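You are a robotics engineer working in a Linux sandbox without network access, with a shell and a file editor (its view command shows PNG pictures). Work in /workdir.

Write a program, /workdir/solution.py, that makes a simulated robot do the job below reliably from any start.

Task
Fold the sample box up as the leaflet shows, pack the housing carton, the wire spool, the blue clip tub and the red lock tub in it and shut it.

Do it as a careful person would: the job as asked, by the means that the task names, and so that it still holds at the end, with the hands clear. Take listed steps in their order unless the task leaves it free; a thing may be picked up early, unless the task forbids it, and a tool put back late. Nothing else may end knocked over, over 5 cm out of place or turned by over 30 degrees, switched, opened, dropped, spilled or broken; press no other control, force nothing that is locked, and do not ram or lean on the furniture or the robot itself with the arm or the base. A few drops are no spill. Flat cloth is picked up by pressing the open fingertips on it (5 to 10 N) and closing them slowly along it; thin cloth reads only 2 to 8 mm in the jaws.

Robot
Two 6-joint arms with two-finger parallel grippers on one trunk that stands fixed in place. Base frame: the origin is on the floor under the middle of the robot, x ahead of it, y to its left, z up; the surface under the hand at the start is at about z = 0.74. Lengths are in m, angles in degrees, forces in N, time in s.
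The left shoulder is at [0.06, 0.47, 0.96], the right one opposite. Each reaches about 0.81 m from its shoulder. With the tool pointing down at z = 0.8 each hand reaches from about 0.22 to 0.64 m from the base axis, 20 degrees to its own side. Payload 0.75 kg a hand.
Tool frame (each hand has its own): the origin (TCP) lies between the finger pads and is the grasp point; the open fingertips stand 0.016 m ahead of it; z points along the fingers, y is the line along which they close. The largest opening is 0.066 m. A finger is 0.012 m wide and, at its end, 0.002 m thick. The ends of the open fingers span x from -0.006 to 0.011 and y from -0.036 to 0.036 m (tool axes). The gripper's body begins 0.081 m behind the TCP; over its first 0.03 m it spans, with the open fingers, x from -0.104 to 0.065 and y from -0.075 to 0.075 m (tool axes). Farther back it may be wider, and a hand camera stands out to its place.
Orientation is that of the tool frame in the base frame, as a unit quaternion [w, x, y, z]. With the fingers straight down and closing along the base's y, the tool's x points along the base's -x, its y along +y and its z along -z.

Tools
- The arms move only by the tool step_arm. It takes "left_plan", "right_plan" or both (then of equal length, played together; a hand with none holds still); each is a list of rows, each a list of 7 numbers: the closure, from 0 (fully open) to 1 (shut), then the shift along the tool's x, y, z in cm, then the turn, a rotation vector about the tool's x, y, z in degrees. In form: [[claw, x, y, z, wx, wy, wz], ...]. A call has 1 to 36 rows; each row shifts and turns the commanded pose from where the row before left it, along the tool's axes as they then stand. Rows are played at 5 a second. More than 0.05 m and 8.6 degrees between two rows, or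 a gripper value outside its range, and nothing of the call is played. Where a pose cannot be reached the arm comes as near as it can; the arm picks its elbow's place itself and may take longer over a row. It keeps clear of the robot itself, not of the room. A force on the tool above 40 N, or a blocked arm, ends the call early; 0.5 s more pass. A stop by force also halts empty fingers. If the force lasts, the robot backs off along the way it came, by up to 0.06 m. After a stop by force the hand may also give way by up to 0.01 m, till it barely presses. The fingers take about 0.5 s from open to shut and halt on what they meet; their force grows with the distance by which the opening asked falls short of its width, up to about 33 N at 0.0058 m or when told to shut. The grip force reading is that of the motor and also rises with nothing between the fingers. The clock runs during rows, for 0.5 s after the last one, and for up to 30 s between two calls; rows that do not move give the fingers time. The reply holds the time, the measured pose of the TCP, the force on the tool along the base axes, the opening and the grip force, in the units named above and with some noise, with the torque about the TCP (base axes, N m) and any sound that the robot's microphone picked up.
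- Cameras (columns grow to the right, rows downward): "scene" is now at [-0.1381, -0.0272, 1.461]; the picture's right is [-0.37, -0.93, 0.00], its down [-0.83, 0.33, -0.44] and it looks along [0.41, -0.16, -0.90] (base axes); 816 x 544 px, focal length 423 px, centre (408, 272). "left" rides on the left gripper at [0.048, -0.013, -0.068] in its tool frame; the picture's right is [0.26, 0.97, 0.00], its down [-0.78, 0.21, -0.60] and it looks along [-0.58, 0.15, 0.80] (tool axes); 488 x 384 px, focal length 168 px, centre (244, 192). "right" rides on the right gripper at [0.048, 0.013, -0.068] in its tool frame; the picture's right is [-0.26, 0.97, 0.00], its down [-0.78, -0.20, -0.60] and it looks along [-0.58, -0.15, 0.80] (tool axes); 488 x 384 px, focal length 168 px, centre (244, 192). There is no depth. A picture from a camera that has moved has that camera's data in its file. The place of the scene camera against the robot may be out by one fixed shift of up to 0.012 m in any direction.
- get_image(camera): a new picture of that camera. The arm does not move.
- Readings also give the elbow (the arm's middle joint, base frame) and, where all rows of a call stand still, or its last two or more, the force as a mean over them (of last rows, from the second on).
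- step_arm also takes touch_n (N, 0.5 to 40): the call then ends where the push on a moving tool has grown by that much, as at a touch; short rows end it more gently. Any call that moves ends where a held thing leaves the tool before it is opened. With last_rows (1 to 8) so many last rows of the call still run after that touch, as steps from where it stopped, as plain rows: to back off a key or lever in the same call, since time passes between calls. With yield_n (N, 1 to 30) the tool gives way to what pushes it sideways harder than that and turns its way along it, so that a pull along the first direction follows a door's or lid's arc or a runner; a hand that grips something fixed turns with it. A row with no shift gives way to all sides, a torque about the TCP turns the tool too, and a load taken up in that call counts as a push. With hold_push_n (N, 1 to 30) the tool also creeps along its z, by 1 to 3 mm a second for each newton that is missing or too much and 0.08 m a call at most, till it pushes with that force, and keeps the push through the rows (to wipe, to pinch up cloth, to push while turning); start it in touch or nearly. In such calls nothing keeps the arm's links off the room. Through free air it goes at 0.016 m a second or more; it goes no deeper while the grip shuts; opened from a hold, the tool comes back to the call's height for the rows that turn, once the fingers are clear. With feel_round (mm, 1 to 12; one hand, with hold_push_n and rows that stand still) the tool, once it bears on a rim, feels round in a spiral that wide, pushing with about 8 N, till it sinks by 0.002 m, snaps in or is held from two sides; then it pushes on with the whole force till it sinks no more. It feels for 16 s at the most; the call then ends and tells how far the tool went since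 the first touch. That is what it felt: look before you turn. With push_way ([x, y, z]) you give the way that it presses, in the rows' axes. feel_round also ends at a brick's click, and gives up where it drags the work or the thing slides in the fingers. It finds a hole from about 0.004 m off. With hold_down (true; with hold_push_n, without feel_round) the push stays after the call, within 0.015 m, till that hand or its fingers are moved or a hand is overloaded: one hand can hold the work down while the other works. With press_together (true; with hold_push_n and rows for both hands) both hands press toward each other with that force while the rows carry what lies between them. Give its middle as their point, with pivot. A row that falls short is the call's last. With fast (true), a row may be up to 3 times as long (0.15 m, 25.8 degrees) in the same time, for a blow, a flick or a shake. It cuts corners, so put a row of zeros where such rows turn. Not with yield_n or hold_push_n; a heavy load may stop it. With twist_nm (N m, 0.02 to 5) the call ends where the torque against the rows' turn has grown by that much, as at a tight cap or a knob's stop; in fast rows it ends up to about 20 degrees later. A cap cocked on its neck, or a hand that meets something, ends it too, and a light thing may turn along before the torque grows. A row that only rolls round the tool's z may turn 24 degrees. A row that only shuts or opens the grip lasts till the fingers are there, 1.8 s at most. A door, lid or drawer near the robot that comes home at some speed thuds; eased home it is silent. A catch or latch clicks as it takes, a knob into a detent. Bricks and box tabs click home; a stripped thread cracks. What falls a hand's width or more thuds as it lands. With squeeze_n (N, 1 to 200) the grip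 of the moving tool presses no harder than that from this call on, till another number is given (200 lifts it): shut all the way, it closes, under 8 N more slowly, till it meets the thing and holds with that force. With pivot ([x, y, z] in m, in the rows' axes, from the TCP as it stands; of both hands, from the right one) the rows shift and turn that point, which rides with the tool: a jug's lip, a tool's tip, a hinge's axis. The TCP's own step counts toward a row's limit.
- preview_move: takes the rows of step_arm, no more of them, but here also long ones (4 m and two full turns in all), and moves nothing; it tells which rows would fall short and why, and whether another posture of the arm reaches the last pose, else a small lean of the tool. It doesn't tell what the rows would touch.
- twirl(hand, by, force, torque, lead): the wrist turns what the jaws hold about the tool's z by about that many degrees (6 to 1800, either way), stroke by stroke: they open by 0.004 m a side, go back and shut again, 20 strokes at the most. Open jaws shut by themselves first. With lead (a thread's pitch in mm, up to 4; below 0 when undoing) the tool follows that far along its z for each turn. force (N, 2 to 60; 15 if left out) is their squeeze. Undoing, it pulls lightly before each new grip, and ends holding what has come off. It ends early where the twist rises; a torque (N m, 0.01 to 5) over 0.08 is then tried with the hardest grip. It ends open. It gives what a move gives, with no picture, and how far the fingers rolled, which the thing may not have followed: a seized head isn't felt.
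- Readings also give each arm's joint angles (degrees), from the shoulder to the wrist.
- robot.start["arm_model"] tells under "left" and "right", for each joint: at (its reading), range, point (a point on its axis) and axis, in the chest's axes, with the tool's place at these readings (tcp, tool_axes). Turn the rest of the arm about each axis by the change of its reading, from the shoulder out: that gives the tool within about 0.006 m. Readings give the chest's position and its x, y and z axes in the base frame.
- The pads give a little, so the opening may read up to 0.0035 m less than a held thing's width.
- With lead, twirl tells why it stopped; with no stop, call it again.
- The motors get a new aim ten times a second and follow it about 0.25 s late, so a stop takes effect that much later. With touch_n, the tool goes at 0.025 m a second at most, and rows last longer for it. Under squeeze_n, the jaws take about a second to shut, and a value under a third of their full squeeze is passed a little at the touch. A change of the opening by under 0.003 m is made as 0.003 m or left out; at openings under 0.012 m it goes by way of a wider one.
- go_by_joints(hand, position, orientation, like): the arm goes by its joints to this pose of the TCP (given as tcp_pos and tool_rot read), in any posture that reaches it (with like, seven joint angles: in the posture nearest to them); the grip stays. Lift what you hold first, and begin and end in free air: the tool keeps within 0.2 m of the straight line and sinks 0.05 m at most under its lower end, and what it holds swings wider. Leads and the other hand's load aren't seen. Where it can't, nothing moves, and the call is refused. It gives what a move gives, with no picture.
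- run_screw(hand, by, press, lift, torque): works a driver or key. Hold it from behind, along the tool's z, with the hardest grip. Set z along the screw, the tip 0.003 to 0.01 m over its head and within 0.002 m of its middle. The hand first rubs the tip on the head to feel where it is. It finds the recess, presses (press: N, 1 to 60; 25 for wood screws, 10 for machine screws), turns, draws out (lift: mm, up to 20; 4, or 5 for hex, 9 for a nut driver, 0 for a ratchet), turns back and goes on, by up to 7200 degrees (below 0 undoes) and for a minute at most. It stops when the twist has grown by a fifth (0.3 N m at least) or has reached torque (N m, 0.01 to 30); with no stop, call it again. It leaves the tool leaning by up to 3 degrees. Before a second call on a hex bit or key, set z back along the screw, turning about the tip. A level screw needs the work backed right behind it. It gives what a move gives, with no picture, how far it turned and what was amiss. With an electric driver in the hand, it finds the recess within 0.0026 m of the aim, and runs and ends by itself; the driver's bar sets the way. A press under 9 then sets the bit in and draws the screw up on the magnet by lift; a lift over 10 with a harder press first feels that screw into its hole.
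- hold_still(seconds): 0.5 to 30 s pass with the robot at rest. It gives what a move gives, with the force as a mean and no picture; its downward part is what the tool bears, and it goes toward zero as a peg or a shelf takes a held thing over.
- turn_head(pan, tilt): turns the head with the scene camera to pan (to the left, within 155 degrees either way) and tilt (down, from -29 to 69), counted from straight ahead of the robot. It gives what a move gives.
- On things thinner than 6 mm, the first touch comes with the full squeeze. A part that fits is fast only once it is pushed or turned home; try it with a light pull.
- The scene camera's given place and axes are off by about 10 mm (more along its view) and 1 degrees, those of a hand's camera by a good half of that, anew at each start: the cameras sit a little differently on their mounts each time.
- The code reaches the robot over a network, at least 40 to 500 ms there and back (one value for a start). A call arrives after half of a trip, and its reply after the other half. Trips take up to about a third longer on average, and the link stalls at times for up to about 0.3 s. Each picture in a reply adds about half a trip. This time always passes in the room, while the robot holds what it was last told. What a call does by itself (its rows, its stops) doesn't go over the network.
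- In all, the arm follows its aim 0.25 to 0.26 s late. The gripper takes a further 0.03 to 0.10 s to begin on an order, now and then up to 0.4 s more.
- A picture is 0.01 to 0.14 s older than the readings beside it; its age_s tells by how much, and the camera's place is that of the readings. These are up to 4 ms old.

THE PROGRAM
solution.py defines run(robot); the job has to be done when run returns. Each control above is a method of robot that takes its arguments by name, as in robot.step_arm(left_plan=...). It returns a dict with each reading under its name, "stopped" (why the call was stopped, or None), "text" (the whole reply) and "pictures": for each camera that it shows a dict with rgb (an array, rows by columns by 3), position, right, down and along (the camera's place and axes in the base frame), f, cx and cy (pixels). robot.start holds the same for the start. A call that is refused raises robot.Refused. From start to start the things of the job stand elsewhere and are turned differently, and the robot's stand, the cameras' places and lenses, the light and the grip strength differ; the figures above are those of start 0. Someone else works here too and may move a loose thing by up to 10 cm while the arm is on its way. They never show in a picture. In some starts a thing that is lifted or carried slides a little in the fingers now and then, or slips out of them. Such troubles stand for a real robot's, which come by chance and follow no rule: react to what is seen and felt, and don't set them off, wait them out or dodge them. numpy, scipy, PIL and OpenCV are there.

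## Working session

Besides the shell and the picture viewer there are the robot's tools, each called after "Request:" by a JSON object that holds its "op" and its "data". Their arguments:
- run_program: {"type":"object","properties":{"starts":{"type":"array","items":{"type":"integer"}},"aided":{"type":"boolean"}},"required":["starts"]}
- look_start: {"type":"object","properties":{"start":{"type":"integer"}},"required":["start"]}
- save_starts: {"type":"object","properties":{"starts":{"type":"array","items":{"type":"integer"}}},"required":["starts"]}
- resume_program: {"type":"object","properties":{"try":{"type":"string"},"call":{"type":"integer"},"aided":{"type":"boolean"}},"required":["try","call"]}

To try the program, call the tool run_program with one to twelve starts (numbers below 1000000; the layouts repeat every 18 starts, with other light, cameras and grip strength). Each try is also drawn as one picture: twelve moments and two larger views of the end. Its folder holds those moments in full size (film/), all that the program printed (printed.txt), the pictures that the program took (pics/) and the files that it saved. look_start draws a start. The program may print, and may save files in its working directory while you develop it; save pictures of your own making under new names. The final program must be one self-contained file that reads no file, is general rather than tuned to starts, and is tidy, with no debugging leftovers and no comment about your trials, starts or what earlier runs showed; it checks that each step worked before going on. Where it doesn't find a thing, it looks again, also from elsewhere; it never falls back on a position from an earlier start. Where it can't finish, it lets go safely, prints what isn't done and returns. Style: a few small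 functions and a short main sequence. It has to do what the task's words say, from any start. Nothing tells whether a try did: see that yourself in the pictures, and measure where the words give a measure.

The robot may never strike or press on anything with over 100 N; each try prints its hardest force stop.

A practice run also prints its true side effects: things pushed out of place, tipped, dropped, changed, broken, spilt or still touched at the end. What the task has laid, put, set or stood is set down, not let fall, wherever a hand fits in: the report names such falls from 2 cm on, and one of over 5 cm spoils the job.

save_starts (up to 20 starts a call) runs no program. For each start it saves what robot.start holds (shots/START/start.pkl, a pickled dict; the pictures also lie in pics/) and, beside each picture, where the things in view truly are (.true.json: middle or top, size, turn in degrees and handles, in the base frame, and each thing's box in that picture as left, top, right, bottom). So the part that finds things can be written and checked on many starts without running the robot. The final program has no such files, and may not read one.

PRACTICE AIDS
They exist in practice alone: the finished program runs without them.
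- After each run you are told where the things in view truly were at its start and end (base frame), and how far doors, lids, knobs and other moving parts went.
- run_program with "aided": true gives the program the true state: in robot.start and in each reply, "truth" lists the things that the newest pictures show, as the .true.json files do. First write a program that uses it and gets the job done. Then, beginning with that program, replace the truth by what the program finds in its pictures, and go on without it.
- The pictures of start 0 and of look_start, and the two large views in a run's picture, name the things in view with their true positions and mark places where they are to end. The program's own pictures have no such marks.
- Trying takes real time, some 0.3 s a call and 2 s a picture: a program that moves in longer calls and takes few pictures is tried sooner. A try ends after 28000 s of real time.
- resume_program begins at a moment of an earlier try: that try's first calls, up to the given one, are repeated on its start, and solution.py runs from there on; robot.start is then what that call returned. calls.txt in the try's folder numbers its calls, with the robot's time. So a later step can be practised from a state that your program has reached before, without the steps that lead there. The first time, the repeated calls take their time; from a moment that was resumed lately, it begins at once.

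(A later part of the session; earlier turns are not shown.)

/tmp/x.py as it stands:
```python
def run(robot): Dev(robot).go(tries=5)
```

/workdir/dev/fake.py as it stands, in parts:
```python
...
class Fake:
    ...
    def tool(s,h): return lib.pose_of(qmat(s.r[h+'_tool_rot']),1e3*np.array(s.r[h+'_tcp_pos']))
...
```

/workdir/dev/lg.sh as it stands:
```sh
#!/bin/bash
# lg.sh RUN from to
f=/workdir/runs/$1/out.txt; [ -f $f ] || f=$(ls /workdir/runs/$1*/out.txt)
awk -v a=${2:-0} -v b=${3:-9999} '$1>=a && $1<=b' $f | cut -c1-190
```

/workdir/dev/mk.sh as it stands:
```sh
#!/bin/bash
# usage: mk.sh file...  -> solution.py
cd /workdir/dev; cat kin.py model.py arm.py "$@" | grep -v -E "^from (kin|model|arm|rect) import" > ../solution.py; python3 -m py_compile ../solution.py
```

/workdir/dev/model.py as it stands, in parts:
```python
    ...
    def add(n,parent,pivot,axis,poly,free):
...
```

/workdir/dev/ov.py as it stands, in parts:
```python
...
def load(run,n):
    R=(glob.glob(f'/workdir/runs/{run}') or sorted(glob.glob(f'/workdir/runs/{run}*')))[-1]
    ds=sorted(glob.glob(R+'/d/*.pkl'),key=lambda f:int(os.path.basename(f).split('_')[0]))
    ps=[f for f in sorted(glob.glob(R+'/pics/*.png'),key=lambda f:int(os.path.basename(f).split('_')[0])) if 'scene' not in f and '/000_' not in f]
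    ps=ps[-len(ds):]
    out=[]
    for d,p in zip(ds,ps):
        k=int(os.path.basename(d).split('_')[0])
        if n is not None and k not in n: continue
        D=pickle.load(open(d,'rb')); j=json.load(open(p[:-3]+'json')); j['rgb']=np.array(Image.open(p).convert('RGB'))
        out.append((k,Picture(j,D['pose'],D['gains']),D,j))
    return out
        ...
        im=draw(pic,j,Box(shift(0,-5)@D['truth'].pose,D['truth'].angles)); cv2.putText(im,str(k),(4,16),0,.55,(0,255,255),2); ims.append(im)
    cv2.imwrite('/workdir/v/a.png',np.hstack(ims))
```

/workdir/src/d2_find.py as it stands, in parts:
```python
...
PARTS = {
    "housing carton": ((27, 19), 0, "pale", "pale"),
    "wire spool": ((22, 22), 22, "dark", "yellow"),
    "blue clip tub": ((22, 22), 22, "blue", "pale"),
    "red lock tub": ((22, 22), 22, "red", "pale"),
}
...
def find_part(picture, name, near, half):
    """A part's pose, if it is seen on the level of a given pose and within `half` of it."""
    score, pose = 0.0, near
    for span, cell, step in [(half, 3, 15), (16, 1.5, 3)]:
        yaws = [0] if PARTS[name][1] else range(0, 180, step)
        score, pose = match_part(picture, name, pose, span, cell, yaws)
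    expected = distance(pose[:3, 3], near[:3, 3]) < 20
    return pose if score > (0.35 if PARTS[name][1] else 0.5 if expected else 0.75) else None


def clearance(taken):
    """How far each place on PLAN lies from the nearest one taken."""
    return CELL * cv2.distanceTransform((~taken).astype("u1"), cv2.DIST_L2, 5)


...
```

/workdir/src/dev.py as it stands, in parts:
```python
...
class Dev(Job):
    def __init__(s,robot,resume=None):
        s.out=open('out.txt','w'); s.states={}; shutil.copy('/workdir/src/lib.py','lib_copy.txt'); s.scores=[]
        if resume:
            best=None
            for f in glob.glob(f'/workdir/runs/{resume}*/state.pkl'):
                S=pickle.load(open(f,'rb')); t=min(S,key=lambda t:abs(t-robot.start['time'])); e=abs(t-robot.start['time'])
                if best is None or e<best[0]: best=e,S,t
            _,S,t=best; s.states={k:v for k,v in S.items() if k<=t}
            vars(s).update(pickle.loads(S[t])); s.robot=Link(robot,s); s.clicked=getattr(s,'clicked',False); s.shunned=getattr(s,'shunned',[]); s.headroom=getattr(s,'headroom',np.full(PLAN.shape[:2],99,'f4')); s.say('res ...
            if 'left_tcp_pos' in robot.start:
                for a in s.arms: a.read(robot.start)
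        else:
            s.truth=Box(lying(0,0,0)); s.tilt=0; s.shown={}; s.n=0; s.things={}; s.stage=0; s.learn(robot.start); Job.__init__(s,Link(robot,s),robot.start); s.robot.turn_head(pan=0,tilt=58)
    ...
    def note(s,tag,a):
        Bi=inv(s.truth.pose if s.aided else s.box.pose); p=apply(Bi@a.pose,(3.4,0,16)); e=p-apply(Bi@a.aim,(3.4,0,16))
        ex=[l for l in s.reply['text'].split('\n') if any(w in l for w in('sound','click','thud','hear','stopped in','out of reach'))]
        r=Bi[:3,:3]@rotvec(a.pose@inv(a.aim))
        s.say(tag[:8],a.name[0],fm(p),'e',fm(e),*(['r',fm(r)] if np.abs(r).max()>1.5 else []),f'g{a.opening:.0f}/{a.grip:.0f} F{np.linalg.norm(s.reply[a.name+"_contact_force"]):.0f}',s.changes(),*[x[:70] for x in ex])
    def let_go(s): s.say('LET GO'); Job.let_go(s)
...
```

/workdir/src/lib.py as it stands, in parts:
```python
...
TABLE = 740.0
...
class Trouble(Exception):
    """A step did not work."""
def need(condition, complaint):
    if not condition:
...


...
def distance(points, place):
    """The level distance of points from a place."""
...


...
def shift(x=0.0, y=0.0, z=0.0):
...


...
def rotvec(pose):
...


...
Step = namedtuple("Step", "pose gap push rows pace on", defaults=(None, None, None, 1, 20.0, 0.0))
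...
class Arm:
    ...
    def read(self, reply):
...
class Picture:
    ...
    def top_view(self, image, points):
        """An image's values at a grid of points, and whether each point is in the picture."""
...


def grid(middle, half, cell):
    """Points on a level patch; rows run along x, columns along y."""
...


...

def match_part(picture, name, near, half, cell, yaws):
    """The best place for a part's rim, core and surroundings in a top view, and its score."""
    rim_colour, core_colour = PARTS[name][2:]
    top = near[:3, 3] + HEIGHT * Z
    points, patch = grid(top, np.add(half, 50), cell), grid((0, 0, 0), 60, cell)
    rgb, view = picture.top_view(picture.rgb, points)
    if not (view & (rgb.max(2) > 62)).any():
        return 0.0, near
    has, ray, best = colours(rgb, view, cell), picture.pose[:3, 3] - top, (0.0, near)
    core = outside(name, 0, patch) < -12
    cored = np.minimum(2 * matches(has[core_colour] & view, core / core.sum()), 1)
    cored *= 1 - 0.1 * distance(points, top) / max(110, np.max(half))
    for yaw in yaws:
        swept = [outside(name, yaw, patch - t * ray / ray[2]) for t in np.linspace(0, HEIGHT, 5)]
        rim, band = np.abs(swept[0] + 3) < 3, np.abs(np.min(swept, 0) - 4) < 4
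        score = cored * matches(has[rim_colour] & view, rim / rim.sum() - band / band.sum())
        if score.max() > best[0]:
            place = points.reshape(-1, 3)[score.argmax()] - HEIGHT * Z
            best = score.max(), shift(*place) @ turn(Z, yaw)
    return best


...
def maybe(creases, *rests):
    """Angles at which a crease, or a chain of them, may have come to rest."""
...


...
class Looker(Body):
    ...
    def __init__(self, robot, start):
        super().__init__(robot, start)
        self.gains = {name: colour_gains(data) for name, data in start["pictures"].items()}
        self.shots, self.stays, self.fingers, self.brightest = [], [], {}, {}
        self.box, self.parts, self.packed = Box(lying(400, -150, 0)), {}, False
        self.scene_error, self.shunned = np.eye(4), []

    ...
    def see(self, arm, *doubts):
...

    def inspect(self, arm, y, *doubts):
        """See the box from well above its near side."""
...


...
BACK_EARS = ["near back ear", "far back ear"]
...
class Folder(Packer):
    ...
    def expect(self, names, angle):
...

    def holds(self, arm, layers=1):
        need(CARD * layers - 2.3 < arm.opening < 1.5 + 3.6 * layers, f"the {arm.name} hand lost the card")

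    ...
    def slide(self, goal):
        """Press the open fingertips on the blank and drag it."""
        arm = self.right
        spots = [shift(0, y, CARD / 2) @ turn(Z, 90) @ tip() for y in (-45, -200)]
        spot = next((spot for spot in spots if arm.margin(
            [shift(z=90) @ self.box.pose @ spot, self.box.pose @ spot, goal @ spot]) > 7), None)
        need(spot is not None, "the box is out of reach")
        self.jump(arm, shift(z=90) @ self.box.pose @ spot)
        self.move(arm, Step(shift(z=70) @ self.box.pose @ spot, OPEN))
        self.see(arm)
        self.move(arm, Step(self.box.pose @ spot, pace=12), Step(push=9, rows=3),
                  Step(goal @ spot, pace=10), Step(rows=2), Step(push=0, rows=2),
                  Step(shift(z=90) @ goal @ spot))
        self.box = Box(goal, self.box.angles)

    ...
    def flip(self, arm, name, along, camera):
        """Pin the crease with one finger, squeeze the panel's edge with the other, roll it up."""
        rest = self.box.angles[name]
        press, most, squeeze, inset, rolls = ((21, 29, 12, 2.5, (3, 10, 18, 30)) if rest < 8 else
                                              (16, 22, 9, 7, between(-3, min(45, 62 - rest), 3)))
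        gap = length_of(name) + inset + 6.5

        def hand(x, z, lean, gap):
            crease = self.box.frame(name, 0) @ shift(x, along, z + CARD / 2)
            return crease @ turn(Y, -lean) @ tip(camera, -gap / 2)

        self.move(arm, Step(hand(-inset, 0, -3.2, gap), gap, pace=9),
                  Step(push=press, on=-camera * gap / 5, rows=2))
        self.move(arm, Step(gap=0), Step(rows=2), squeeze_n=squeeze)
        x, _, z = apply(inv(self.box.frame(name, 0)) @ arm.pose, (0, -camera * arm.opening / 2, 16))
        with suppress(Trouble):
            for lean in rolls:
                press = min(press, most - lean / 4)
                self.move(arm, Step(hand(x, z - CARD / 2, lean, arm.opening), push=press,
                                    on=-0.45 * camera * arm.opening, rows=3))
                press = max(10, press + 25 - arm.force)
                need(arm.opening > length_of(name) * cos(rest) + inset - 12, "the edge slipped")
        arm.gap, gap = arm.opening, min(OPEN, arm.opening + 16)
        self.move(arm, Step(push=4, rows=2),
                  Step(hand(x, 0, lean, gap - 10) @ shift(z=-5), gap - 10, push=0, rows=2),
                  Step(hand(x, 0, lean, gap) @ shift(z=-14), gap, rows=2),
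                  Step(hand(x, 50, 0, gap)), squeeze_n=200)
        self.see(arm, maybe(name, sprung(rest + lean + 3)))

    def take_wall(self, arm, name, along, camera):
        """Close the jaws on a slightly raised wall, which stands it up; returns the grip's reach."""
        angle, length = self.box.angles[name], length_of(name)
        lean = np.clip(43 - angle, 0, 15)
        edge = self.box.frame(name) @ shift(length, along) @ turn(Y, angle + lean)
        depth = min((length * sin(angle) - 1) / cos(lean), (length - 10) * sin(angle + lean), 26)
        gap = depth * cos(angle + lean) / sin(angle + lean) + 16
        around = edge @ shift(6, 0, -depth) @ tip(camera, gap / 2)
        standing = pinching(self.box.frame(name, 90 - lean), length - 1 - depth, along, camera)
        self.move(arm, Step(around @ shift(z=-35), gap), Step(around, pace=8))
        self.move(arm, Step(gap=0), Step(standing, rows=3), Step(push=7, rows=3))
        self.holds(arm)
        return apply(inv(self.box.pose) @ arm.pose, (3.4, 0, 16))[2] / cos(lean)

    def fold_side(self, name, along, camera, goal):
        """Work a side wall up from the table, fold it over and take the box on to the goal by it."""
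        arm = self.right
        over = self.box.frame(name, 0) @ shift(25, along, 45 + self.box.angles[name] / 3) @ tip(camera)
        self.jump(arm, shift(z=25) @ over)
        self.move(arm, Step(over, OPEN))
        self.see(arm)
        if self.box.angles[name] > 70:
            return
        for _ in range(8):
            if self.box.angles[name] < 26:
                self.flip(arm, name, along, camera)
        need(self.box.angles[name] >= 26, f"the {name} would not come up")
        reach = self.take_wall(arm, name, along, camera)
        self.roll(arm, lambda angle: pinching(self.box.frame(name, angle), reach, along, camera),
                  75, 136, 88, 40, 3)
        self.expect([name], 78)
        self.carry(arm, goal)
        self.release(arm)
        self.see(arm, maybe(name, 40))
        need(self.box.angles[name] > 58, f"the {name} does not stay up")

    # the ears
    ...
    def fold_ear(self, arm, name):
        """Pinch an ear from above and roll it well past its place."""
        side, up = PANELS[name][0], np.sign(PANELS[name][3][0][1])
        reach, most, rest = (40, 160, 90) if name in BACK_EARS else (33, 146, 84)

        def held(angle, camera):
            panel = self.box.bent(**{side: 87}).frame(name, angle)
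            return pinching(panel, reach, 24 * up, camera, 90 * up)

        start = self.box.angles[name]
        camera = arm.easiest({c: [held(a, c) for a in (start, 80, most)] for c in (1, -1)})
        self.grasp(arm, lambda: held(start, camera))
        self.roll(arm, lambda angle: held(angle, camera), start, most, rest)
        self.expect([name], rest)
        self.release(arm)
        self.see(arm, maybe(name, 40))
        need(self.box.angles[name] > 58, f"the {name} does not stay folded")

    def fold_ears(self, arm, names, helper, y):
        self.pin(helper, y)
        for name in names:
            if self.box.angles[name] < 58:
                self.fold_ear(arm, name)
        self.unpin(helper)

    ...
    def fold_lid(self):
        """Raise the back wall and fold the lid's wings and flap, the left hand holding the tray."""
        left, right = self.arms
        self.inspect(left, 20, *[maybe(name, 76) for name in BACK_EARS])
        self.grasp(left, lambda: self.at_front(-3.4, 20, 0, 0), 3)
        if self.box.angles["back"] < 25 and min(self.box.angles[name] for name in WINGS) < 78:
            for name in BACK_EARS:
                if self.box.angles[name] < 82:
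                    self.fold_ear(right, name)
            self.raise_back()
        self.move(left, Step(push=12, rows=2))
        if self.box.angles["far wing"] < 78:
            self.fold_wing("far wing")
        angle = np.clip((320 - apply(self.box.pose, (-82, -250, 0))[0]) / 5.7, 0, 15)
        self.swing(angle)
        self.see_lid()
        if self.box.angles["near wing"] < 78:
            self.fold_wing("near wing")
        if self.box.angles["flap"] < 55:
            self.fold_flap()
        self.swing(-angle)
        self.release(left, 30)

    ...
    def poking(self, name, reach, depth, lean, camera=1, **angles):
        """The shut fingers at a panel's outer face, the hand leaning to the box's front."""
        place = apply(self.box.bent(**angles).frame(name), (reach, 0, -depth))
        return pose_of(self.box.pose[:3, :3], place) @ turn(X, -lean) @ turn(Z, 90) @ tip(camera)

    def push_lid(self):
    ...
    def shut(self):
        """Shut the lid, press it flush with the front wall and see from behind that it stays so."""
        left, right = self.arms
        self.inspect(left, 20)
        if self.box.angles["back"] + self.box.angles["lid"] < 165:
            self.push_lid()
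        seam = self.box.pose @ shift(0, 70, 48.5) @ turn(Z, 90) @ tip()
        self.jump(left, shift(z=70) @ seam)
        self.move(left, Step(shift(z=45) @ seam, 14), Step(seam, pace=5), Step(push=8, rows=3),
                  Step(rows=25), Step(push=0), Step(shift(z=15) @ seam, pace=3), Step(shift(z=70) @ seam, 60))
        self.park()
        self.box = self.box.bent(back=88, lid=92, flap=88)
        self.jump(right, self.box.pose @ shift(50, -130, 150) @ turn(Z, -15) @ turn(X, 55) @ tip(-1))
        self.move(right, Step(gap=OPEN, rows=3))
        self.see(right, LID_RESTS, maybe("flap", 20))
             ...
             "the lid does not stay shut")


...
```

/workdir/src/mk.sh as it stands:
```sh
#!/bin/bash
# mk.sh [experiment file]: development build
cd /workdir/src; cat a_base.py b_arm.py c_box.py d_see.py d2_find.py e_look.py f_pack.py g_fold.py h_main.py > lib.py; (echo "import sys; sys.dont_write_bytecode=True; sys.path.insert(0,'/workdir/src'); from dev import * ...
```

Request:
{"op": "run_program", "data": {"starts": [22,10,12], "aided": true}}

```text
start 22: the program ran to its end; ended at 861 s after 392 calls; force stops 5, the hardest at 40 N; side effects: sample box roll is still touched; picture: runs/071_start22/film.png
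truly, at the start (base frame, m): sample box middle [0.421, -0.126, 0.741], turned 159.0 degrees; housing carton middle [0.322, 0.191, 0.751], turned 9.0 degrees; sample box inside top [0.42, -0.128, 0.743], turned 159.0 degrees; wire spool middle [0.37, 0.294, 0.751], turned -61.0 degrees; blue clip tub middle [0.543, 0.116, 0.751], turned 141.0 degrees; red lock tub middle [0.508, 0.218, 0.751], turned 77.0 degrees; black lead plug middle [0.467, 0.356, 0.746], turned -90.0 degrees; black test lead middle [0.348, 0.379, 0.743]; black lead plug middle [0.467, 0.402, 0.746], turned -90.0 degrees; sample box right side middle [0.318, -0.086, 0.741], turned to 0.0 degrees (shut 90.0, open 0.0); red lead plug middle [0.467, 0.454, 0.746], turned -90.0 degrees; sample box right back ear middle [0.28, -0.184, 0.741], turned to 0.0 degrees (shut 90.0, open 0.0); sample box right front ear middle [0.358, 0.014, 0.741], turned to -0.0 degrees (shut 90.0, open 0.0); sample box inner wall middle [0.479, 0.021, 0.741], turned to 0.0 degrees (shut 90.0, open 0.0); red test lead middle [0.348, 0.477, 0.743]; red lead plug middle [0.467, 0.5, 0.746], turned -90.0 degrees
truly, at the end (base frame, m): sample box middle [0.332, -0.033, 0.741], turned 177.0 degrees; housing carton middle [0.3, -0.001, 0.754], turned -94.0 degrees; sample box inside top [0.332, -0.034, 0.743], turned 177.0 degrees; wire spool middle [0.365, -0.001, 0.754], turned -143.0 degrees; blue clip tub middle [0.361, -0.067, 0.754], turned 84.0 degrees; red lock tub middle [0.297, -0.064, 0.754], turned 14.0 degrees; sample box wall top middle [0.336, 0.045, 0.789], turned to 89.4 degrees (shut 90.0, open 0.0); sample box front wall middle [0.336, 0.049, 0.765], turned to 89.8 degrees (shut 90.0, open 0.0);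 sample box inner wall middle [0.335, 0.042, 0.765], turned to 89.8 degrees (shut 90.0, open 0.0); sample box lid flap middle [0.319, -0.313, 0.797], turned to 72.3 degrees (shut 90.0, open 0.0); sample box lid middle [0.322, -0.236, 0.764], turned to -1.0 degrees (shut 90.0, open 0.0); sample box left side middle [0.419, -0.037, 0.765], turned to 89.2 degrees (shut 90.0, open 0.0); sample box left lid wing middle [0.405, -0.239, 0.782], turned to 87.3 degrees (shut 90.0, open 0.0); sample box right side middle [0.245, -0.029, 0.765], turned to 89.2 degrees (shut 90.0, open 0.0); sample box right lid wing middle [0.24, -0.232, 0.782], turned to 88.3 degrees (shut 90.0, open 0.0); sample box left back ear middle [0.389, -0.114, 0.765], turned to 89.5 degrees (shut 90.0, open 0.0)
truly, parts that move: sample box right side turns from 90 (shut) to 0 (open) degrees: 0 at the start, 0 to 135.2 on the way, 89.2 at the end; sample box right back ear turns from 90 (shut) to 0 (open) degrees: 0 at the start, -1.2 to 156.8 on the way, 89.5 at the end; sample box right front ear turns from 90 (shut) to 0 (open) degrees: -0 at the start, -1.2 to 145.6 on the way, 89.6 at the end; sample box inner wall turns from 90 (shut) to 0 (open) degrees: 0 at the start, 0 to 109.7 on the way, 89.8 at the end; sample box back wall turns from 90 (shut) to 0 (open) degrees: -0 at the start, -2 to 35 on the way, 11.2 at the end; sample box front wall turns from 90 (shut) to 0 (open) degrees: -0 at the start, -4.6 to 93.9 on the way, 89.8 at the end; sample box wall top turns from 90 (shut) to 0 (open) degrees: -0 at the start, -0.3 to 97.8 on the way, 89.4 at the end; sample box right lid wing turns from 90 (shut) to 0 (open) degrees: 0 at the start, 0 to 148.7 on the way, 88.3 at the end
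332 shut the lid : stopped in row 11 (right hand): the force on the tool passed its limit at 40 N (the readings are from after the stop); the commanded pose is now the measured one
347 shut the lid : stopped in row 11 (right hand): the force on the tool passed its limit at 40 N (the readings are from after the stop); the commanded pose is now the measured one
362 shut the lid : stopped in row 12 (right hand): the force on the tool passed its limit at 40 N (the readings are from after the stop); the commanded pose is now the measured one
377 shut the lid : stopped in row 13 (right hand): the force on the tool passed its limit at 40 N (the readings are from after the stop); the commanded pose is now the measured one
392 shut the lid : stopped in row 13 (right hand): the force on the tool passed its limit at 40 N (the readings are from after the stop); the commanded pose is now the measured one
failed 10 enough

start 10: the program ran to its end; ended at 608 s after 298 calls; force stops 3, the hardest at 40 N; side effects: none; picture: runs/071_start10/film.png
truly, at the start (base frame, m): sample box middle [0.303, -0.068, 0.741], turned -159.0 degrees; housing carton middle [0.568, 0.179, 0.751], turned 14.0 degrees; sample box inside top [0.303, -0.07, 0.743], turned -159.0 degrees; wire spool middle [0.273, 0.174, 0.751], turned 24.0 degrees; blue clip tub middle [0.471, 0.086, 0.751], turned -83.0 degrees; red lock tub middle [0.412, 0.159, 0.751], turned 79.0 degrees; sample box left back ear middle [0.443, -0.125, 0.741], turned to 0.0 degrees (shut 90.0, open 0.0); sample box back wall middle [0.341, -0.166, 0.741], turned to -0.0 degrees (shut 90.0, open 0.0); sample box left lid wing middle [0.472, -0.225, 0.741], turned to 0.0 degrees (shut 90.0,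 open 0.0); sample box lid middle [0.377, -0.259, 0.741], turned to 0.0 degrees (shut 90.0, open 0.0); sample box left side middle [0.405, -0.028, 0.741], turned to 0.0 degrees (shut 90.0, open 0.0); sample box right back ear middle [0.238, -0.205, 0.741], turned to 0.0 degrees (shut 90.0, open 0.0); leaflet middle [0.605, -0.282, 0.873], turned -96.0 degrees; sample box right lid wing middle [0.285, -0.298, 0.741], turned to 0.0 degrees (shut 90.0, open 0.0); sample box right side middle [0.2, -0.108, 0.741], turned to 0.0 degrees (shut 90.0, open 0.0); sample box lid flap middle [0.412, -0.348, 0.741], turned to 0.0 degrees (shut 90.0, open 0.0)
truly, at the end (base frame, m): sample box middle [0.32, -0.022, 0.742], turned 173.0 degrees; housing carton middle [0.568, 0.179, 0.751], turned 14.0 degrees; sample box inside top [0.32, -0.024, 0.743], turned 173.0 degrees; wire spool middle [0.432, 0.226, 0.751], turned 66.0 degrees; blue clip tub middle [0.362, 0.251, 0.751], turned -76.0 degrees; red lock tub middle [0.474, 0.165, 0.751], turned 86.0 degrees; sample box wall top middle [0.33, 0.055, 0.789], turned to 88.2 degrees (shut 90.0, open 0.0); sample box front wall middle [0.331, 0.059, 0.765], turned to 89.4 degrees (shut 90.0, open 0.0); sample box inner wall middle [0.33, 0.052, 0.766], turned to 90.9 degrees (shut 90.0, open 0.0); sample box right back ear middle [0.251, -0.092, 0.765], turned to 92.1 degrees (shut 90.0, open 0.0); sample box right side middle [0.234, -0.012, 0.765], turned to 89.1 degrees (shut 90.0, open 0.0); sample box back wall middle [0.307, -0.127, 0.742], turned to -0.0 degrees (shut 90.0, open 0.0); sample box left back ear middle [0.37, -0.108, 0.765], turned to 89.7 degrees (shut 90.0, open 0.0); sample box left side middle [0.406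, -0.033, 0.765], turned to 89.3 degrees (shut 90.0, open 0.0); sample box lid middle [0.295, -0.226, 0.741], turned to 0.0 degrees (shut 90.0, open 0.0); sample box left lid wing middle [0.394, -0.242, 0.742], turned to 0.2 degrees (shut 90.0, open 0.0)
truly, parts that move: sample box left back ear turns from 90 (shut) to 0 (open) degrees: 0 at the start, -2 to 155.3 on the way, 89.7 at the end; sample box back wall turns from 90 (shut) to 0 (open) degrees: -0 at the start, -1.4 to 0.4 on the way, -0 at the end; sample box left lid wing turns from 90 (shut) to 0 (open) degrees: 0 at the start, 0 to 0.2 on the way, 0.2 at the end; sample box lid turns from 90 (shut) to 0 (open) degrees: 0 at the start, -0.3 to 1.8 on the way, 0 at the end; sample box left side turns from 90 (shut) to 0 (open) degrees: 0 at the start, 0 to 135.9 on the way, 89.3 at the end; sample box right back ear turns from 90 (shut) to 0 (open) degrees: 0 at the start, -1.7 to 157.3 on the way, 92.1 at the end; sample box right lid wing turns from 90 (shut) to 0 (open) degrees: 0 at the start, 0 to 0.1 on the way, 0.1 at the end; sample box right side turns from 90 (shut) to 0 (open) degrees: 0 at the start, 0 to 135.7 on the way, 89.1 at the end
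102 fold up the near side : stopped in row 1 (right hand): the force on the tool passed its limit at 40 N (the readings are from after the stop); the commanded pose is now the measured one
256 fold the back wall, the wings and the flap : a hand fell short
261 fold the back wall, the wings and the flap : it found no way there; nothing moved
293 fold the back wall, the wings and the flap : a hand fell short
298 fold the back wall, the wings and the flap : it found no way there; nothing moved
failed 8 enough

start 12: the program ran to its end; ended at 905 s after 400 calls; force stops 0; side effects: none; picture: runs/071_start12/film.png
truly, at the start (base frame, m): sample box middle [0.366, -0.006, 0.741], turned -179.0 degrees; housing carton middle [0.53, 0.3, 0.751], turned 135.0 degrees; sample box inside top [0.366, -0.008, 0.743], turned -179.0 degrees; wire spool middle [0.487, 0.207, 0.751], turned -156.0 degrees; blue clip tub middle [0.384, 0.23, 0.751], turned -55.0 degrees; red lock tub middle [0.291, 0.22, 0.751], turned -56.0 degrees; sample box right side middle [0.256, -0.009, 0.741], turned to 0.0 degrees (shut 90.0, open 0.0); sample box right back ear middle [0.259, -0.113, 0.741], turned to 0.0 degrees (shut 90.0, open 0.0); black lead plug middle [0.417, 0.406, 0.746], turned -90.0 degrees; sample box back wall middle [0.368, -0.111, 0.741], turned to -0.0 degrees (shut 90.0, open 0.0); sample box right front ear middle [0.253, 0.099, 0.741], turned to -0.0 degrees (shut 90.0, open 0.0); black lead plug middle [0.417, 0.452, 0.746], turned -90.0 degrees; sample box front wall middle [0.363, 0.099, 0.741], turned to -0.0 degrees (shut 90.0, open 0.0); sample box wall top middle [0.363, 0.126, 0.741], turned to -0.0 degrees (shut 90.0, open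 0.0); red lead plug middle [0.417, 0.504, 0.746], turned -90.0 degrees; sample box inner wall middle [0.362, 0.153, 0.741], turned to 0.0 degrees (shut 90.0, open 0.0)
truly, at the end (base frame, m): sample box middle [0.355, -0.02, 0.741], turned 178.0 degrees; housing carton middle [0.319, -0.052, 0.754], turned 88.0 degrees; sample box inside top [0.355, -0.022, 0.743], turned 178.0 degrees; wire spool middle [0.382, -0.051, 0.754], turned 144.0 degrees; blue clip tub middle [0.386, 0.011, 0.754], turned -111.0 degrees; red lock tub middle [0.322, 0.011, 0.754], turned -102.0 degrees; black test lead middle [0.298, 0.429, 0.743]; orange t-shirt middle [0.361, -0.549, 0.77], its own corners (two of the hem, then the upper outer ends) [[0.307, -0.567, 0.741], [0.319, -0.504, 0.741], [0.348, -0.453, 0.741], [0.407, -0.571, 0.745]], the middle of its top edge [0.35, -0.496, 0.771], 21% lying open; red test lead middle [0.298, 0.527, 0.743]; black lead plug middle [0.417, 0.406, 0.746], turned -90.0 degrees; black lead plug middle [0.417, 0.452, 0.746], turned -90.0 degrees; red lead plug middle [0.417, 0.504, 0.746], turned -90.0 degrees; red lead plug middle [0.417, 0.55, 0.746], turned -90.0 degrees; green lead plug middle [0.417, 0.602, 0.746], turned -90.0 degrees; sample box right back ear middle [0.292, -0.096, 0.765], turned to 89.4 degrees (shut 90.0, open 0.0)
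truly, parts that move: sample box right side turns from 90 (shut) to 0 (open) degrees: 0 at the start, 0 to 135.7 on the way, 89.2 at the end; sample box right back ear turns from 90 (shut) to 0 (open) degrees: 0 at the start, -1.7 to 157.3 on the way, 89.4 at the end; sample box back wall turns from 90 (shut) to 0 (open) degrees: -0 at the start, -2.1 to 90.5 on the way, 87.3 at the end; sample box right front ear turns from 90 (shut) to 0 (open) degrees: -0 at the start, -1.7 to 145.8 on the way, 89.6 at the end; sample box front wall turns from 90 (shut) to 0 (open) degrees: -0 at the start, -0.9 to 94.1 on the way, 89.4 at the end; sample box wall top turns from 90 (shut) to 0 (open) degrees: -0 at the start, -0.3 to 97.2 on the way, 88.2 at the end; sample box inner wall turns from 90 (shut) to 0 (open) degrees: 0 at the start, 0 to 109.6 on the way, 90.9 at the end; sample box left side turns from 90 (shut) to 0 (open) degrees: 0 at the start, 0 to 135.8 on the way, 89.2 at the end
238 fold and lock the front wall : the left hand lost the card
done 11 904
```

```bash
cd /workdir; bash dev/lg.sh 071_start22 322 336; echo; bash dev/lg.sh 071_start10 96 103; echo; bash dev/lg.sh 071_start10 236 275; echo;  bash dev/lg.sh 071_start12 228 240; grep -h stations runs/071*/out.txt
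```

```text
322 move_par l -34,32,8 e -2,1,0 g36/33 F9 hc@=300,1,3
323 move_par l -33,31,87 e -1,0,-2 g66/0 F8 
324 part hc s0.97 -0.4,-3.0 y1
324 ===== 10 shut the lid 732
326 fit scene s0.88 -0.5,-1.0,0.9 0.2,-0.1,-0.2 ns=95/89 flap=68/72 nw=94/88
328 fit l s0.87 -0.4,-0.1,0.3 0.0,-0.1,-0.5 ns=94/89 nw=94/88
330 push_lid l 0,79,49 e -0,1,-0 g0/26 F19 
332 push_lid r -0,-312,2 e 0,0,0 g0/0 F4 hc@=300,0,3 ws@=365,0,3 bct@=362,-66,3 stopped in row 11 (right hand): the force on the tool passed its limit
332 TROUBLE stopped in row 11 (right hand): the force on the tool passed its limit at 40 N (the readings are from after the stop); the commanded pose is now the measured one move_both<move_b
332 LET GO
333 let_go l 0,79,136 e -0,1,-3 g0/25 F8 
334 let_go r -2,-312,87 e -1,-0,-5 g0/0 F9 

96 flip r -115,-48,-1 e -1,-3,0 g58/0 F28 
97 flip r -111,-48,-1 e 2,-3,0 g49/12 F24 @=398,-75,-2
98 flip r -111,-48,2 e -0,-3,0 g49/11 F26 ns=7
99 flip r -111,-48,5 e -0,-3,-0 g48/11 F25 ns=13
100 flip r -109,-48,8 e 0,-3,-0 g48/12 F29 ns=21
101 flip r -108,-48,12 e -0,-3,-0 r -1,-2,2 g46/11 F31 ns=33 @=399,-75,-2
102 flip r -112,-48,15 e 0,0,0 g49/0 F4 ns=10 @=400,-74,-2 stopped in row 1 (right hand): the force on the tool passed its limit 
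102 TROUBLE stopped in row 1 (right hand): the force on the tool passed its limit at 40 N (the readings are from after the stop); the commanded pose is now the measured one move_both<move_bo
102 LET GO
103 release r -85,-50,65 e 1,-2,-3 g60/0 F7 @=404,-74,-3

236 unpin r -3,-41,100 e -0,-1,-1 g0/20 F8 @=345,-29,-2
239 fit l s0.77 -4.9,0.0,-0.6 -0.1,0.1,0.3 fs=81/89 ns=81/89 ffe=82/90 nfe=84/90 nbe=83/89 inner=94/99
240 fold_fro l -6,79,47 e -0,2,-0 g0/20 F28 top=91 inner=88 @=345,-29,-2(2, 2)
241 fold_fro l -5,78,105 e -0,1,-3 g60/0 F8 @=345,-28,-2
241 ===== 8 fold the back wall, the wings and the flap 505
243 fit scene s0.93 -1.0,-0.3,-0.4 -0.1,0.0,-0.4 nbe=83/89
245 fit l s0.90 -3.4,-0.2,0.4 -0.1,0.0,-0.2 ns=94/89 nbe=81/89
247 grasp l -4,79,78 e -1,0,-2 g40/0 F4 
248 fit l s0.74 -3.2,-0.1,-0.3 0.1,0.0,-0.1 ns=94/89 nbe=81/89
249 grasp l -5,78,17 e -2,1,-2 g8/26 F8 @=345,-27,-2
251 grasp r -54,-87,84 e 0,-2,-1 g40/0 F5 
252 fit r s0.91 -2.1,0.4,-0.1 0.1,-0.1,-0.1 ns=94/89 nbe=81/89
253 grasp r -50,-86,23 e -1,-2,-2 g2/25 F5 nbe=78 @=344,-27,-2
255 roll r -71,-43,24 e 4,-3,-1 r -0,0,-2 g2/25 F8 nbe=153
256 roll r -71,-43,24 e -22,34,-2 r -4,0,63 g2/25 F7  right hand out of reach, approached as far as the arm can: row 3 (row 
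256 TROUBLE a hand fell short take<move_both<move_both<move
256 LET GO
257 release r -62,-46,24 e -16,33,-62 r -4,-0,62 g23/0 F3 nbe=130 @=340,-27,-4 right hand out of reach, approached as far as the arm can: row 4 (row 
258 let_go r -45,-51,25 e -14,31,-151 r -4,-1,62 g60/0 F6 nbe=92 @=332,-27,-9 right hand out of reach, approached as far as the arm can: row 2 (row 
259 release l -5,87,36 e -11,13,-44 r 4,4,0 g60/0 F37 @=327,-22,-9
260 let_go l -5,90,42 e 0,0,0 g60/0 F11  stopped in row 4 (left hand): the force on the tool passed its limit a
261 TROUBLE it found no way there; nothing moved jump<park<overview<recover
261 LET GO
262 release l -6,99,66 e -6,15,-36 r 4,3,-0 g60/0 F29 
263 let_go l -5,106,83 e 0,0,0 g60/0 F11  stopped in row 5 (left hand): the force on the tool passed its limit a
264 release r -34,-38,68 e -6,48,-167 r 0,-4,55 g60/0 F10  right hand out of reach, approached as far as the arm can: row 1 (row 
265 let_go r -35,-39,69 e -6,47,-257 r -0,-4,55 g60/0 F7  right hand out of reach, approached as far as the arm can: row 2 (row 
268 fit scene s0.96 -0.5,-0.8,-0.6 0.3,0.1,0.3 ns=94/89 nbe=81/92
270 fit r s0.87 -1.5,-0.1,0.3 0.0,-0.1,0.1 ns=94/89 nbe=81/92
272 fit scene s0.95 -0.1,-0.1,-1.0 -0.1,0.1,-0.2 ns=94/89 nbe=81/92
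274 grasp r -89,-33,82 e 1,-3,-2 g40/0 F5 
275 fit r s0.88 -2.1,-1.0,-0.5 -0.0,0.1,-0.1 ns=94/89 nbe=81/92

228 roll_fro l -6,71,64 e -3,-4,2 g38/0 F14 ffe=112 nfe=115 front=94 top=18 inner=12
229 roll_fro l -6,69,59 e -3,-5,6 g46/2 F14 fs=78 top=30
230 roll_fro l -5,74,48 e -2,-4,4 g52/2 F13 fs=80 ffe=102 nfe=102 front=92 top=50
231 roll_fro l -4,77,35 e -2,-0,1 g52/3 F14 fs=90 ns=90 ffe=100 nfe=100 front=86 top=88
232 tuck_fro l -0,61,32 e 3,-0,5 g41/1 F20 ns=92 ffe=95 nfe=98 top=92 inner=17
233 tuck_fro l -2,67,17 e 0,0,0 g34/0 F1 ns=89 ffe=90 nfe=90 front=88 inner=54 stopped in row 3 (left hand): the held thing left the tool; the comman
234 tuck_fro r -8,-41,3 e -2,-2,1 r -1,-1,2 g0/16 F26 inner=52 @=346,-29,-0
235 tuck_fro l -4,66,17 e -0,2,-4 g34/2 F7 
236 tuck_fro l -8,68,8 e -4,1,-5 g30/1 F14 top=97 inner=61
237 tuck_fro l -8,67,9 e -6,-3,-3 g20/12 F25 top=85 inner=80 @=345,-27,-0
238 tuck_fro l -8,70,9 e -5,-3,0 g15/16 F13 fs=88 top=74 inner=98
238 TROUBLE the left hand lost the card holds<tuck_front<fold_front<attempt
238 LET GO
239 release l -1,75,68 e 2,1,-1 g60/0 F8 fs=80 ns=80 ffe=84 nfe=84 front=50 top=54 inner=52
240 let_go l -1,75,157 e 2,2,-2 g60/0 F7 
32 stations 299,-69 398,-80 338,-30
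33 stations 350,-90 398,-80 338,-30
33 stations 419,-125 398,-85 338,-30
```

View /workdir/runs/071_start22/film.png

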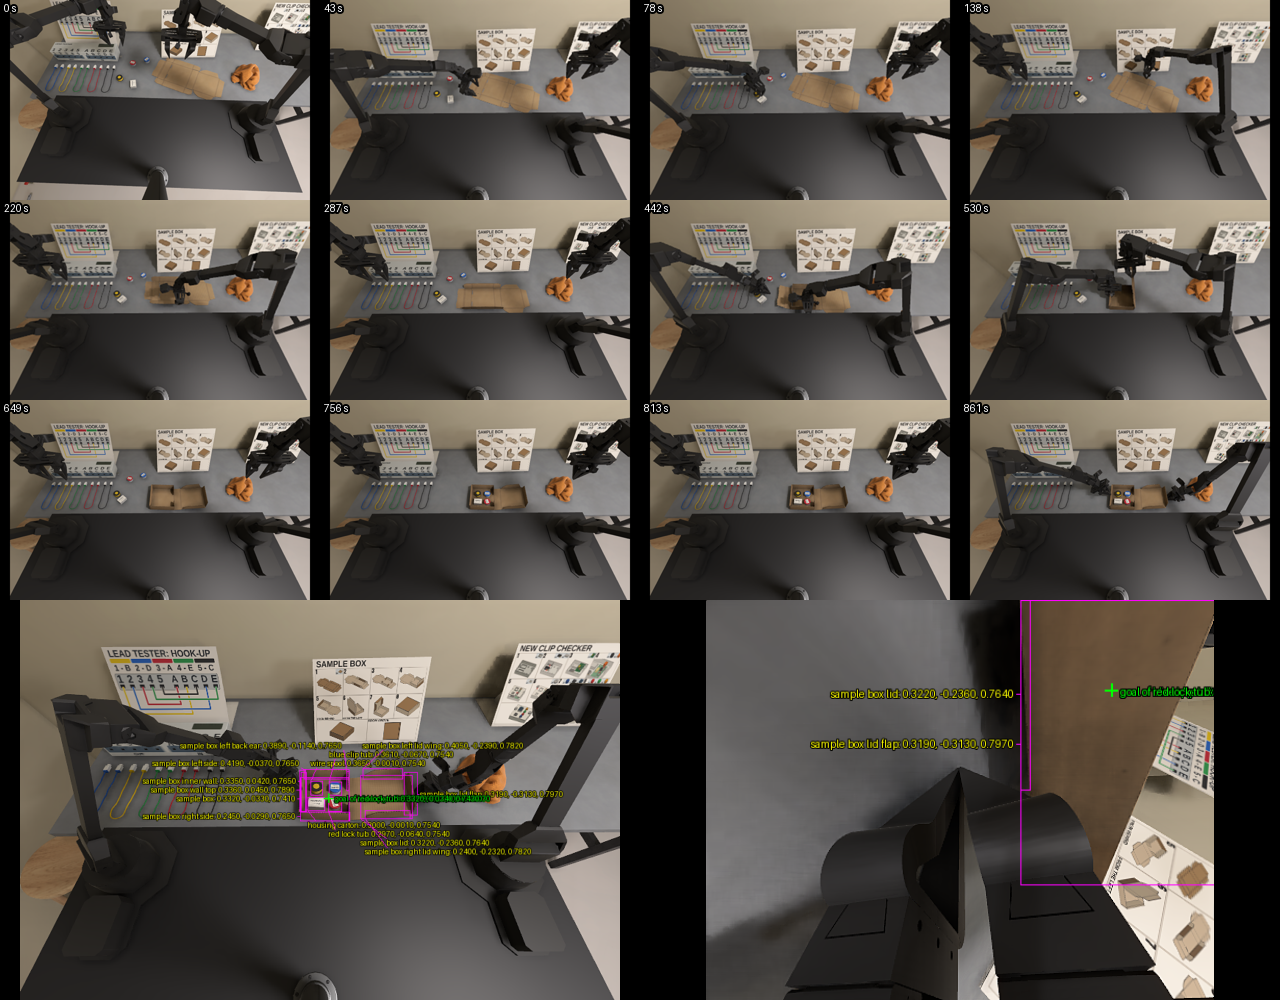

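```bash
cd /workdir/src; python3 - <<'P'
def sub(f,a,b):
    s=open(f).read(); assert s.count(a)==1,(f,a,s.count(a)); open(f,'w').write(s.replace(a,b))
sub('g_fold.py','Step(hand(x, 50, 0, gap)), squeeze_n=200)','Step(hand(x, 50, 0, gap)))')
sub('g_fold.py','Step(around, pace=8))\n','Step(around, pace=8), squeeze_n=200)\n')
sub('g_fold.py','''        self.see(arm)
        if self.box.angles[name] > 70:
            return
''','''        self.see(arm)
''')
sub('g_fold.py','''        arm = self.right
        over = self''','''        if name in self.creased:
            return
        arm = self.right
        over = self''')
sub('g_fold.py','''        self.expect([name], 78)
''','''        self.expect([name], 78)
        self.creased.add(name)
''')
sub('g_fold.py','''        need(self.box.angles[name] > 58, f"the {name} does not stay up")
''','''        self.stays_folded(name, 58)
''')
sub('g_fold.py','''        need(self.box.angles[name] > 58, f"the {name} does not stay folded")
''','''        self.stays_folded(name, 58)
''')
sub('g_fold.py','''        self.expect([name], rest)
''','''        self.expect([name], rest)
        self.creased.add(name)
''')
sub('g_fold.py','''            if self.box.angles[name] < 58:
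                self.fold_ear''','''            if name not in self.creased:
                self.fold_ear''')
sub('g_fold.py','''    def holds(self''','''    def stays_folded(self, name, least):
        if self.box.angles[name] < least:
            self.creased.discard(name)
            raise Trouble(f"the {name} does not stay folded")

    def holds(self''')
sub('g_fold.py','''        self.inspect(left, 20, *[maybe(name, 76) for name in BACK_EARS])
''','''        self.inspect(left, 20)
''')
sub('g_fold.py','''            for name in BACK_EARS:
                if self.box.angles[name] < 82:
                    self.fold_ear(right, name)
''','')
sub('g_fold.py','''(reach, 0, -depth))
''','''(reach, 0, -depth))
        place[2] = max(place[2], TABLE + 7)
''')
sub('e_look.py','self.scene_error, self.shunned = np.eye(4), []','self.scene_error, self.shunned, self.creased = np.eye(4), [], set()')
sub('dev.py',"s.shunned=getattr(s,'shunned',[]);","s.shunned=getattr(s,'shunned',[]); s.creased=getattr(s,'creased',set());")
sub('dev.py',"[x[:70] for x in ex]","[x[:200] if 'reach' in x else x[:70] for x in ex]")
P
bash mk.sh /tmp/x.py; cd ../dev; sed -i 's/cut -c1-190/cut -c1-290/' lg.sh; cat > t_c.py <<'E'
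from ov import *
import lib,inspect
src=inspect.getsource(sys.modules['dev'].match_part.__kwdefaults__['f'])
def variant(a,b):
    g=dict(vars(lib)); assert a in src; exec(src.replace(a,b),g); return g['match_part']
A='np.abs(swept[0] + 3) < 3, np.abs(np.min(swept, 0) - 4) < 4'
V={'now':variant(A,A),'r5':variant(A,A.replace('+ 3) < 3','+ 5) < 3')),'r4.5':variant(A,A.replace('+ 3) < 3','+ 4.5) < 3').replace('- 4) < 4','- 3.5) < 4'))}
res={v:([],[],[]) for v in V}; ims=[]
for R in sorted(glob.glob('/workdir/runs/0[67]*')):
    if not glob.glob(R+'/d/*.pkl'): continue
    try: L=load(os.path.basename(R),None)
    except Exception as e: continue
    log=open(R+'/out.txt').read()
    for k,pic,D,j in L:
        if f'\n{k} part' not in log or 'housing carton' not in D['things']: continue
        c=np.array(D['things']['housing carton']['centre'])*1e3; tool=D['tool'][:3,3]+D['tool'][:3,2]*70
        for v,f in V.items():
            if distance(c,tool)>170:
                s,p=0,shift(tool[0],tool[1],TABLE)
                for span,cell,step in [(110,3,15),(16,1.5,3)]: s,p=f(pic,'housing carton',p,span,cell,range(0,180,step))
                if distance(p[:3,3],c)>30:
                    res[v][1].append(round(float(s),2))
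                    if v=='now' and s>.6: ims.append(pic.top_view(pic.rgb,grid(p[:3,3]+22*Z,66,1))[0].clip(0,255).astype('u1')[...,::-1])
            elif f'\n{k} part hc' in log:
                s,p=f(pic,'housing carton',shift(c[0],c[1],c[2]-11),16,1.5,range(0,180,3)); res[v][0].append(round(float(s),2)); res[v][2].append(abs((rotvec(p)[2]-D['things']['housing carton']['yaw']+90)%180-90))
for v,(t,f,y) in res.items(): print(v,'true',sorted(t)[:10],'false',sorted(f)[::-1][:8],'yaw',np.mean(y).round(1),max(y))
ims+=[0*ims[0]]*(-len(ims)%7); cv2.imwrite('/workdir/v/a.png',np.vstack([np.hstack(ims[i:i+7]) for i in range(0,len(ims),7)]))
E
python3 t_c.py
```

```text
now true [0.75, 0.76, 0.76, 0.76, 0.78, 0.79, 0.86, 0.87, 0.89, 0.9] false [0.79, 0.79, 0.72, 0.72, 0.7, 0.68, 0.68, 0.67] yaw 0.9 4.0
r5 true [0.84, 0.85, 0.88, 0.89, 0.93, 0.93, 0.98, 0.98, 0.98, 0.99] false [0.93, 0.87, 0.85, 0.85, 0.82, 0.78, 0.74, 0.73] yaw 1.5 6.0
r4.5 true [0.83, 0.83, 0.84, 0.85, 0.91, 0.92, 0.95, 0.95, 0.96, 0.96] false [0.9, 0.85, 0.83, 0.82, 0.8, 0.76, 0.74, 0.73] yaw 0.9 3.0
```

View /workdir/v/a.png

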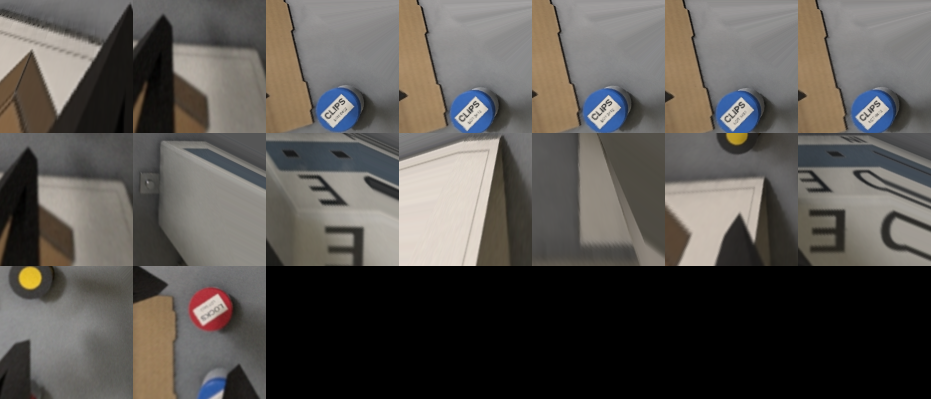

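```bash
cd /workdir/src; python3 - <<'P'
s=open('d2_find.py').read()
a=s.index('    score, pose = 0.0, near\n    for span'); b=s.index('def clearance')
s=s[:a]+'''    rounded = PARTS[name][1]
    for span, enough in [(12, 0.65), (half, 0.35 if rounded else 0.8)]:
        _, pose = match_part(picture, name, near, span, 3, [0] if rounded else range(0, 180, 15))
        score, pose = match_part(picture, name, pose, 16, 1.5, [0] if rounded else range(0, 180, 3))
        if score > enough:
            return pose
    return None


'''+s[b:]
open('d2_find.py','w').write(s)
P
bash mk.sh /tmp/x.py; cd ../dev; timeout 500 python3 dry2.py 10 2>&1 | tail -5
```

```text
done 11 0
10 691 s lws0 lrlt0 lbct0 lhc12 lbct12 lrlt0 lws0 | calibrate@1686:plat=-7 move_part@1094:tester=16 pick@32:tester=8 move_part@1142:tester=8 cpu 14
```

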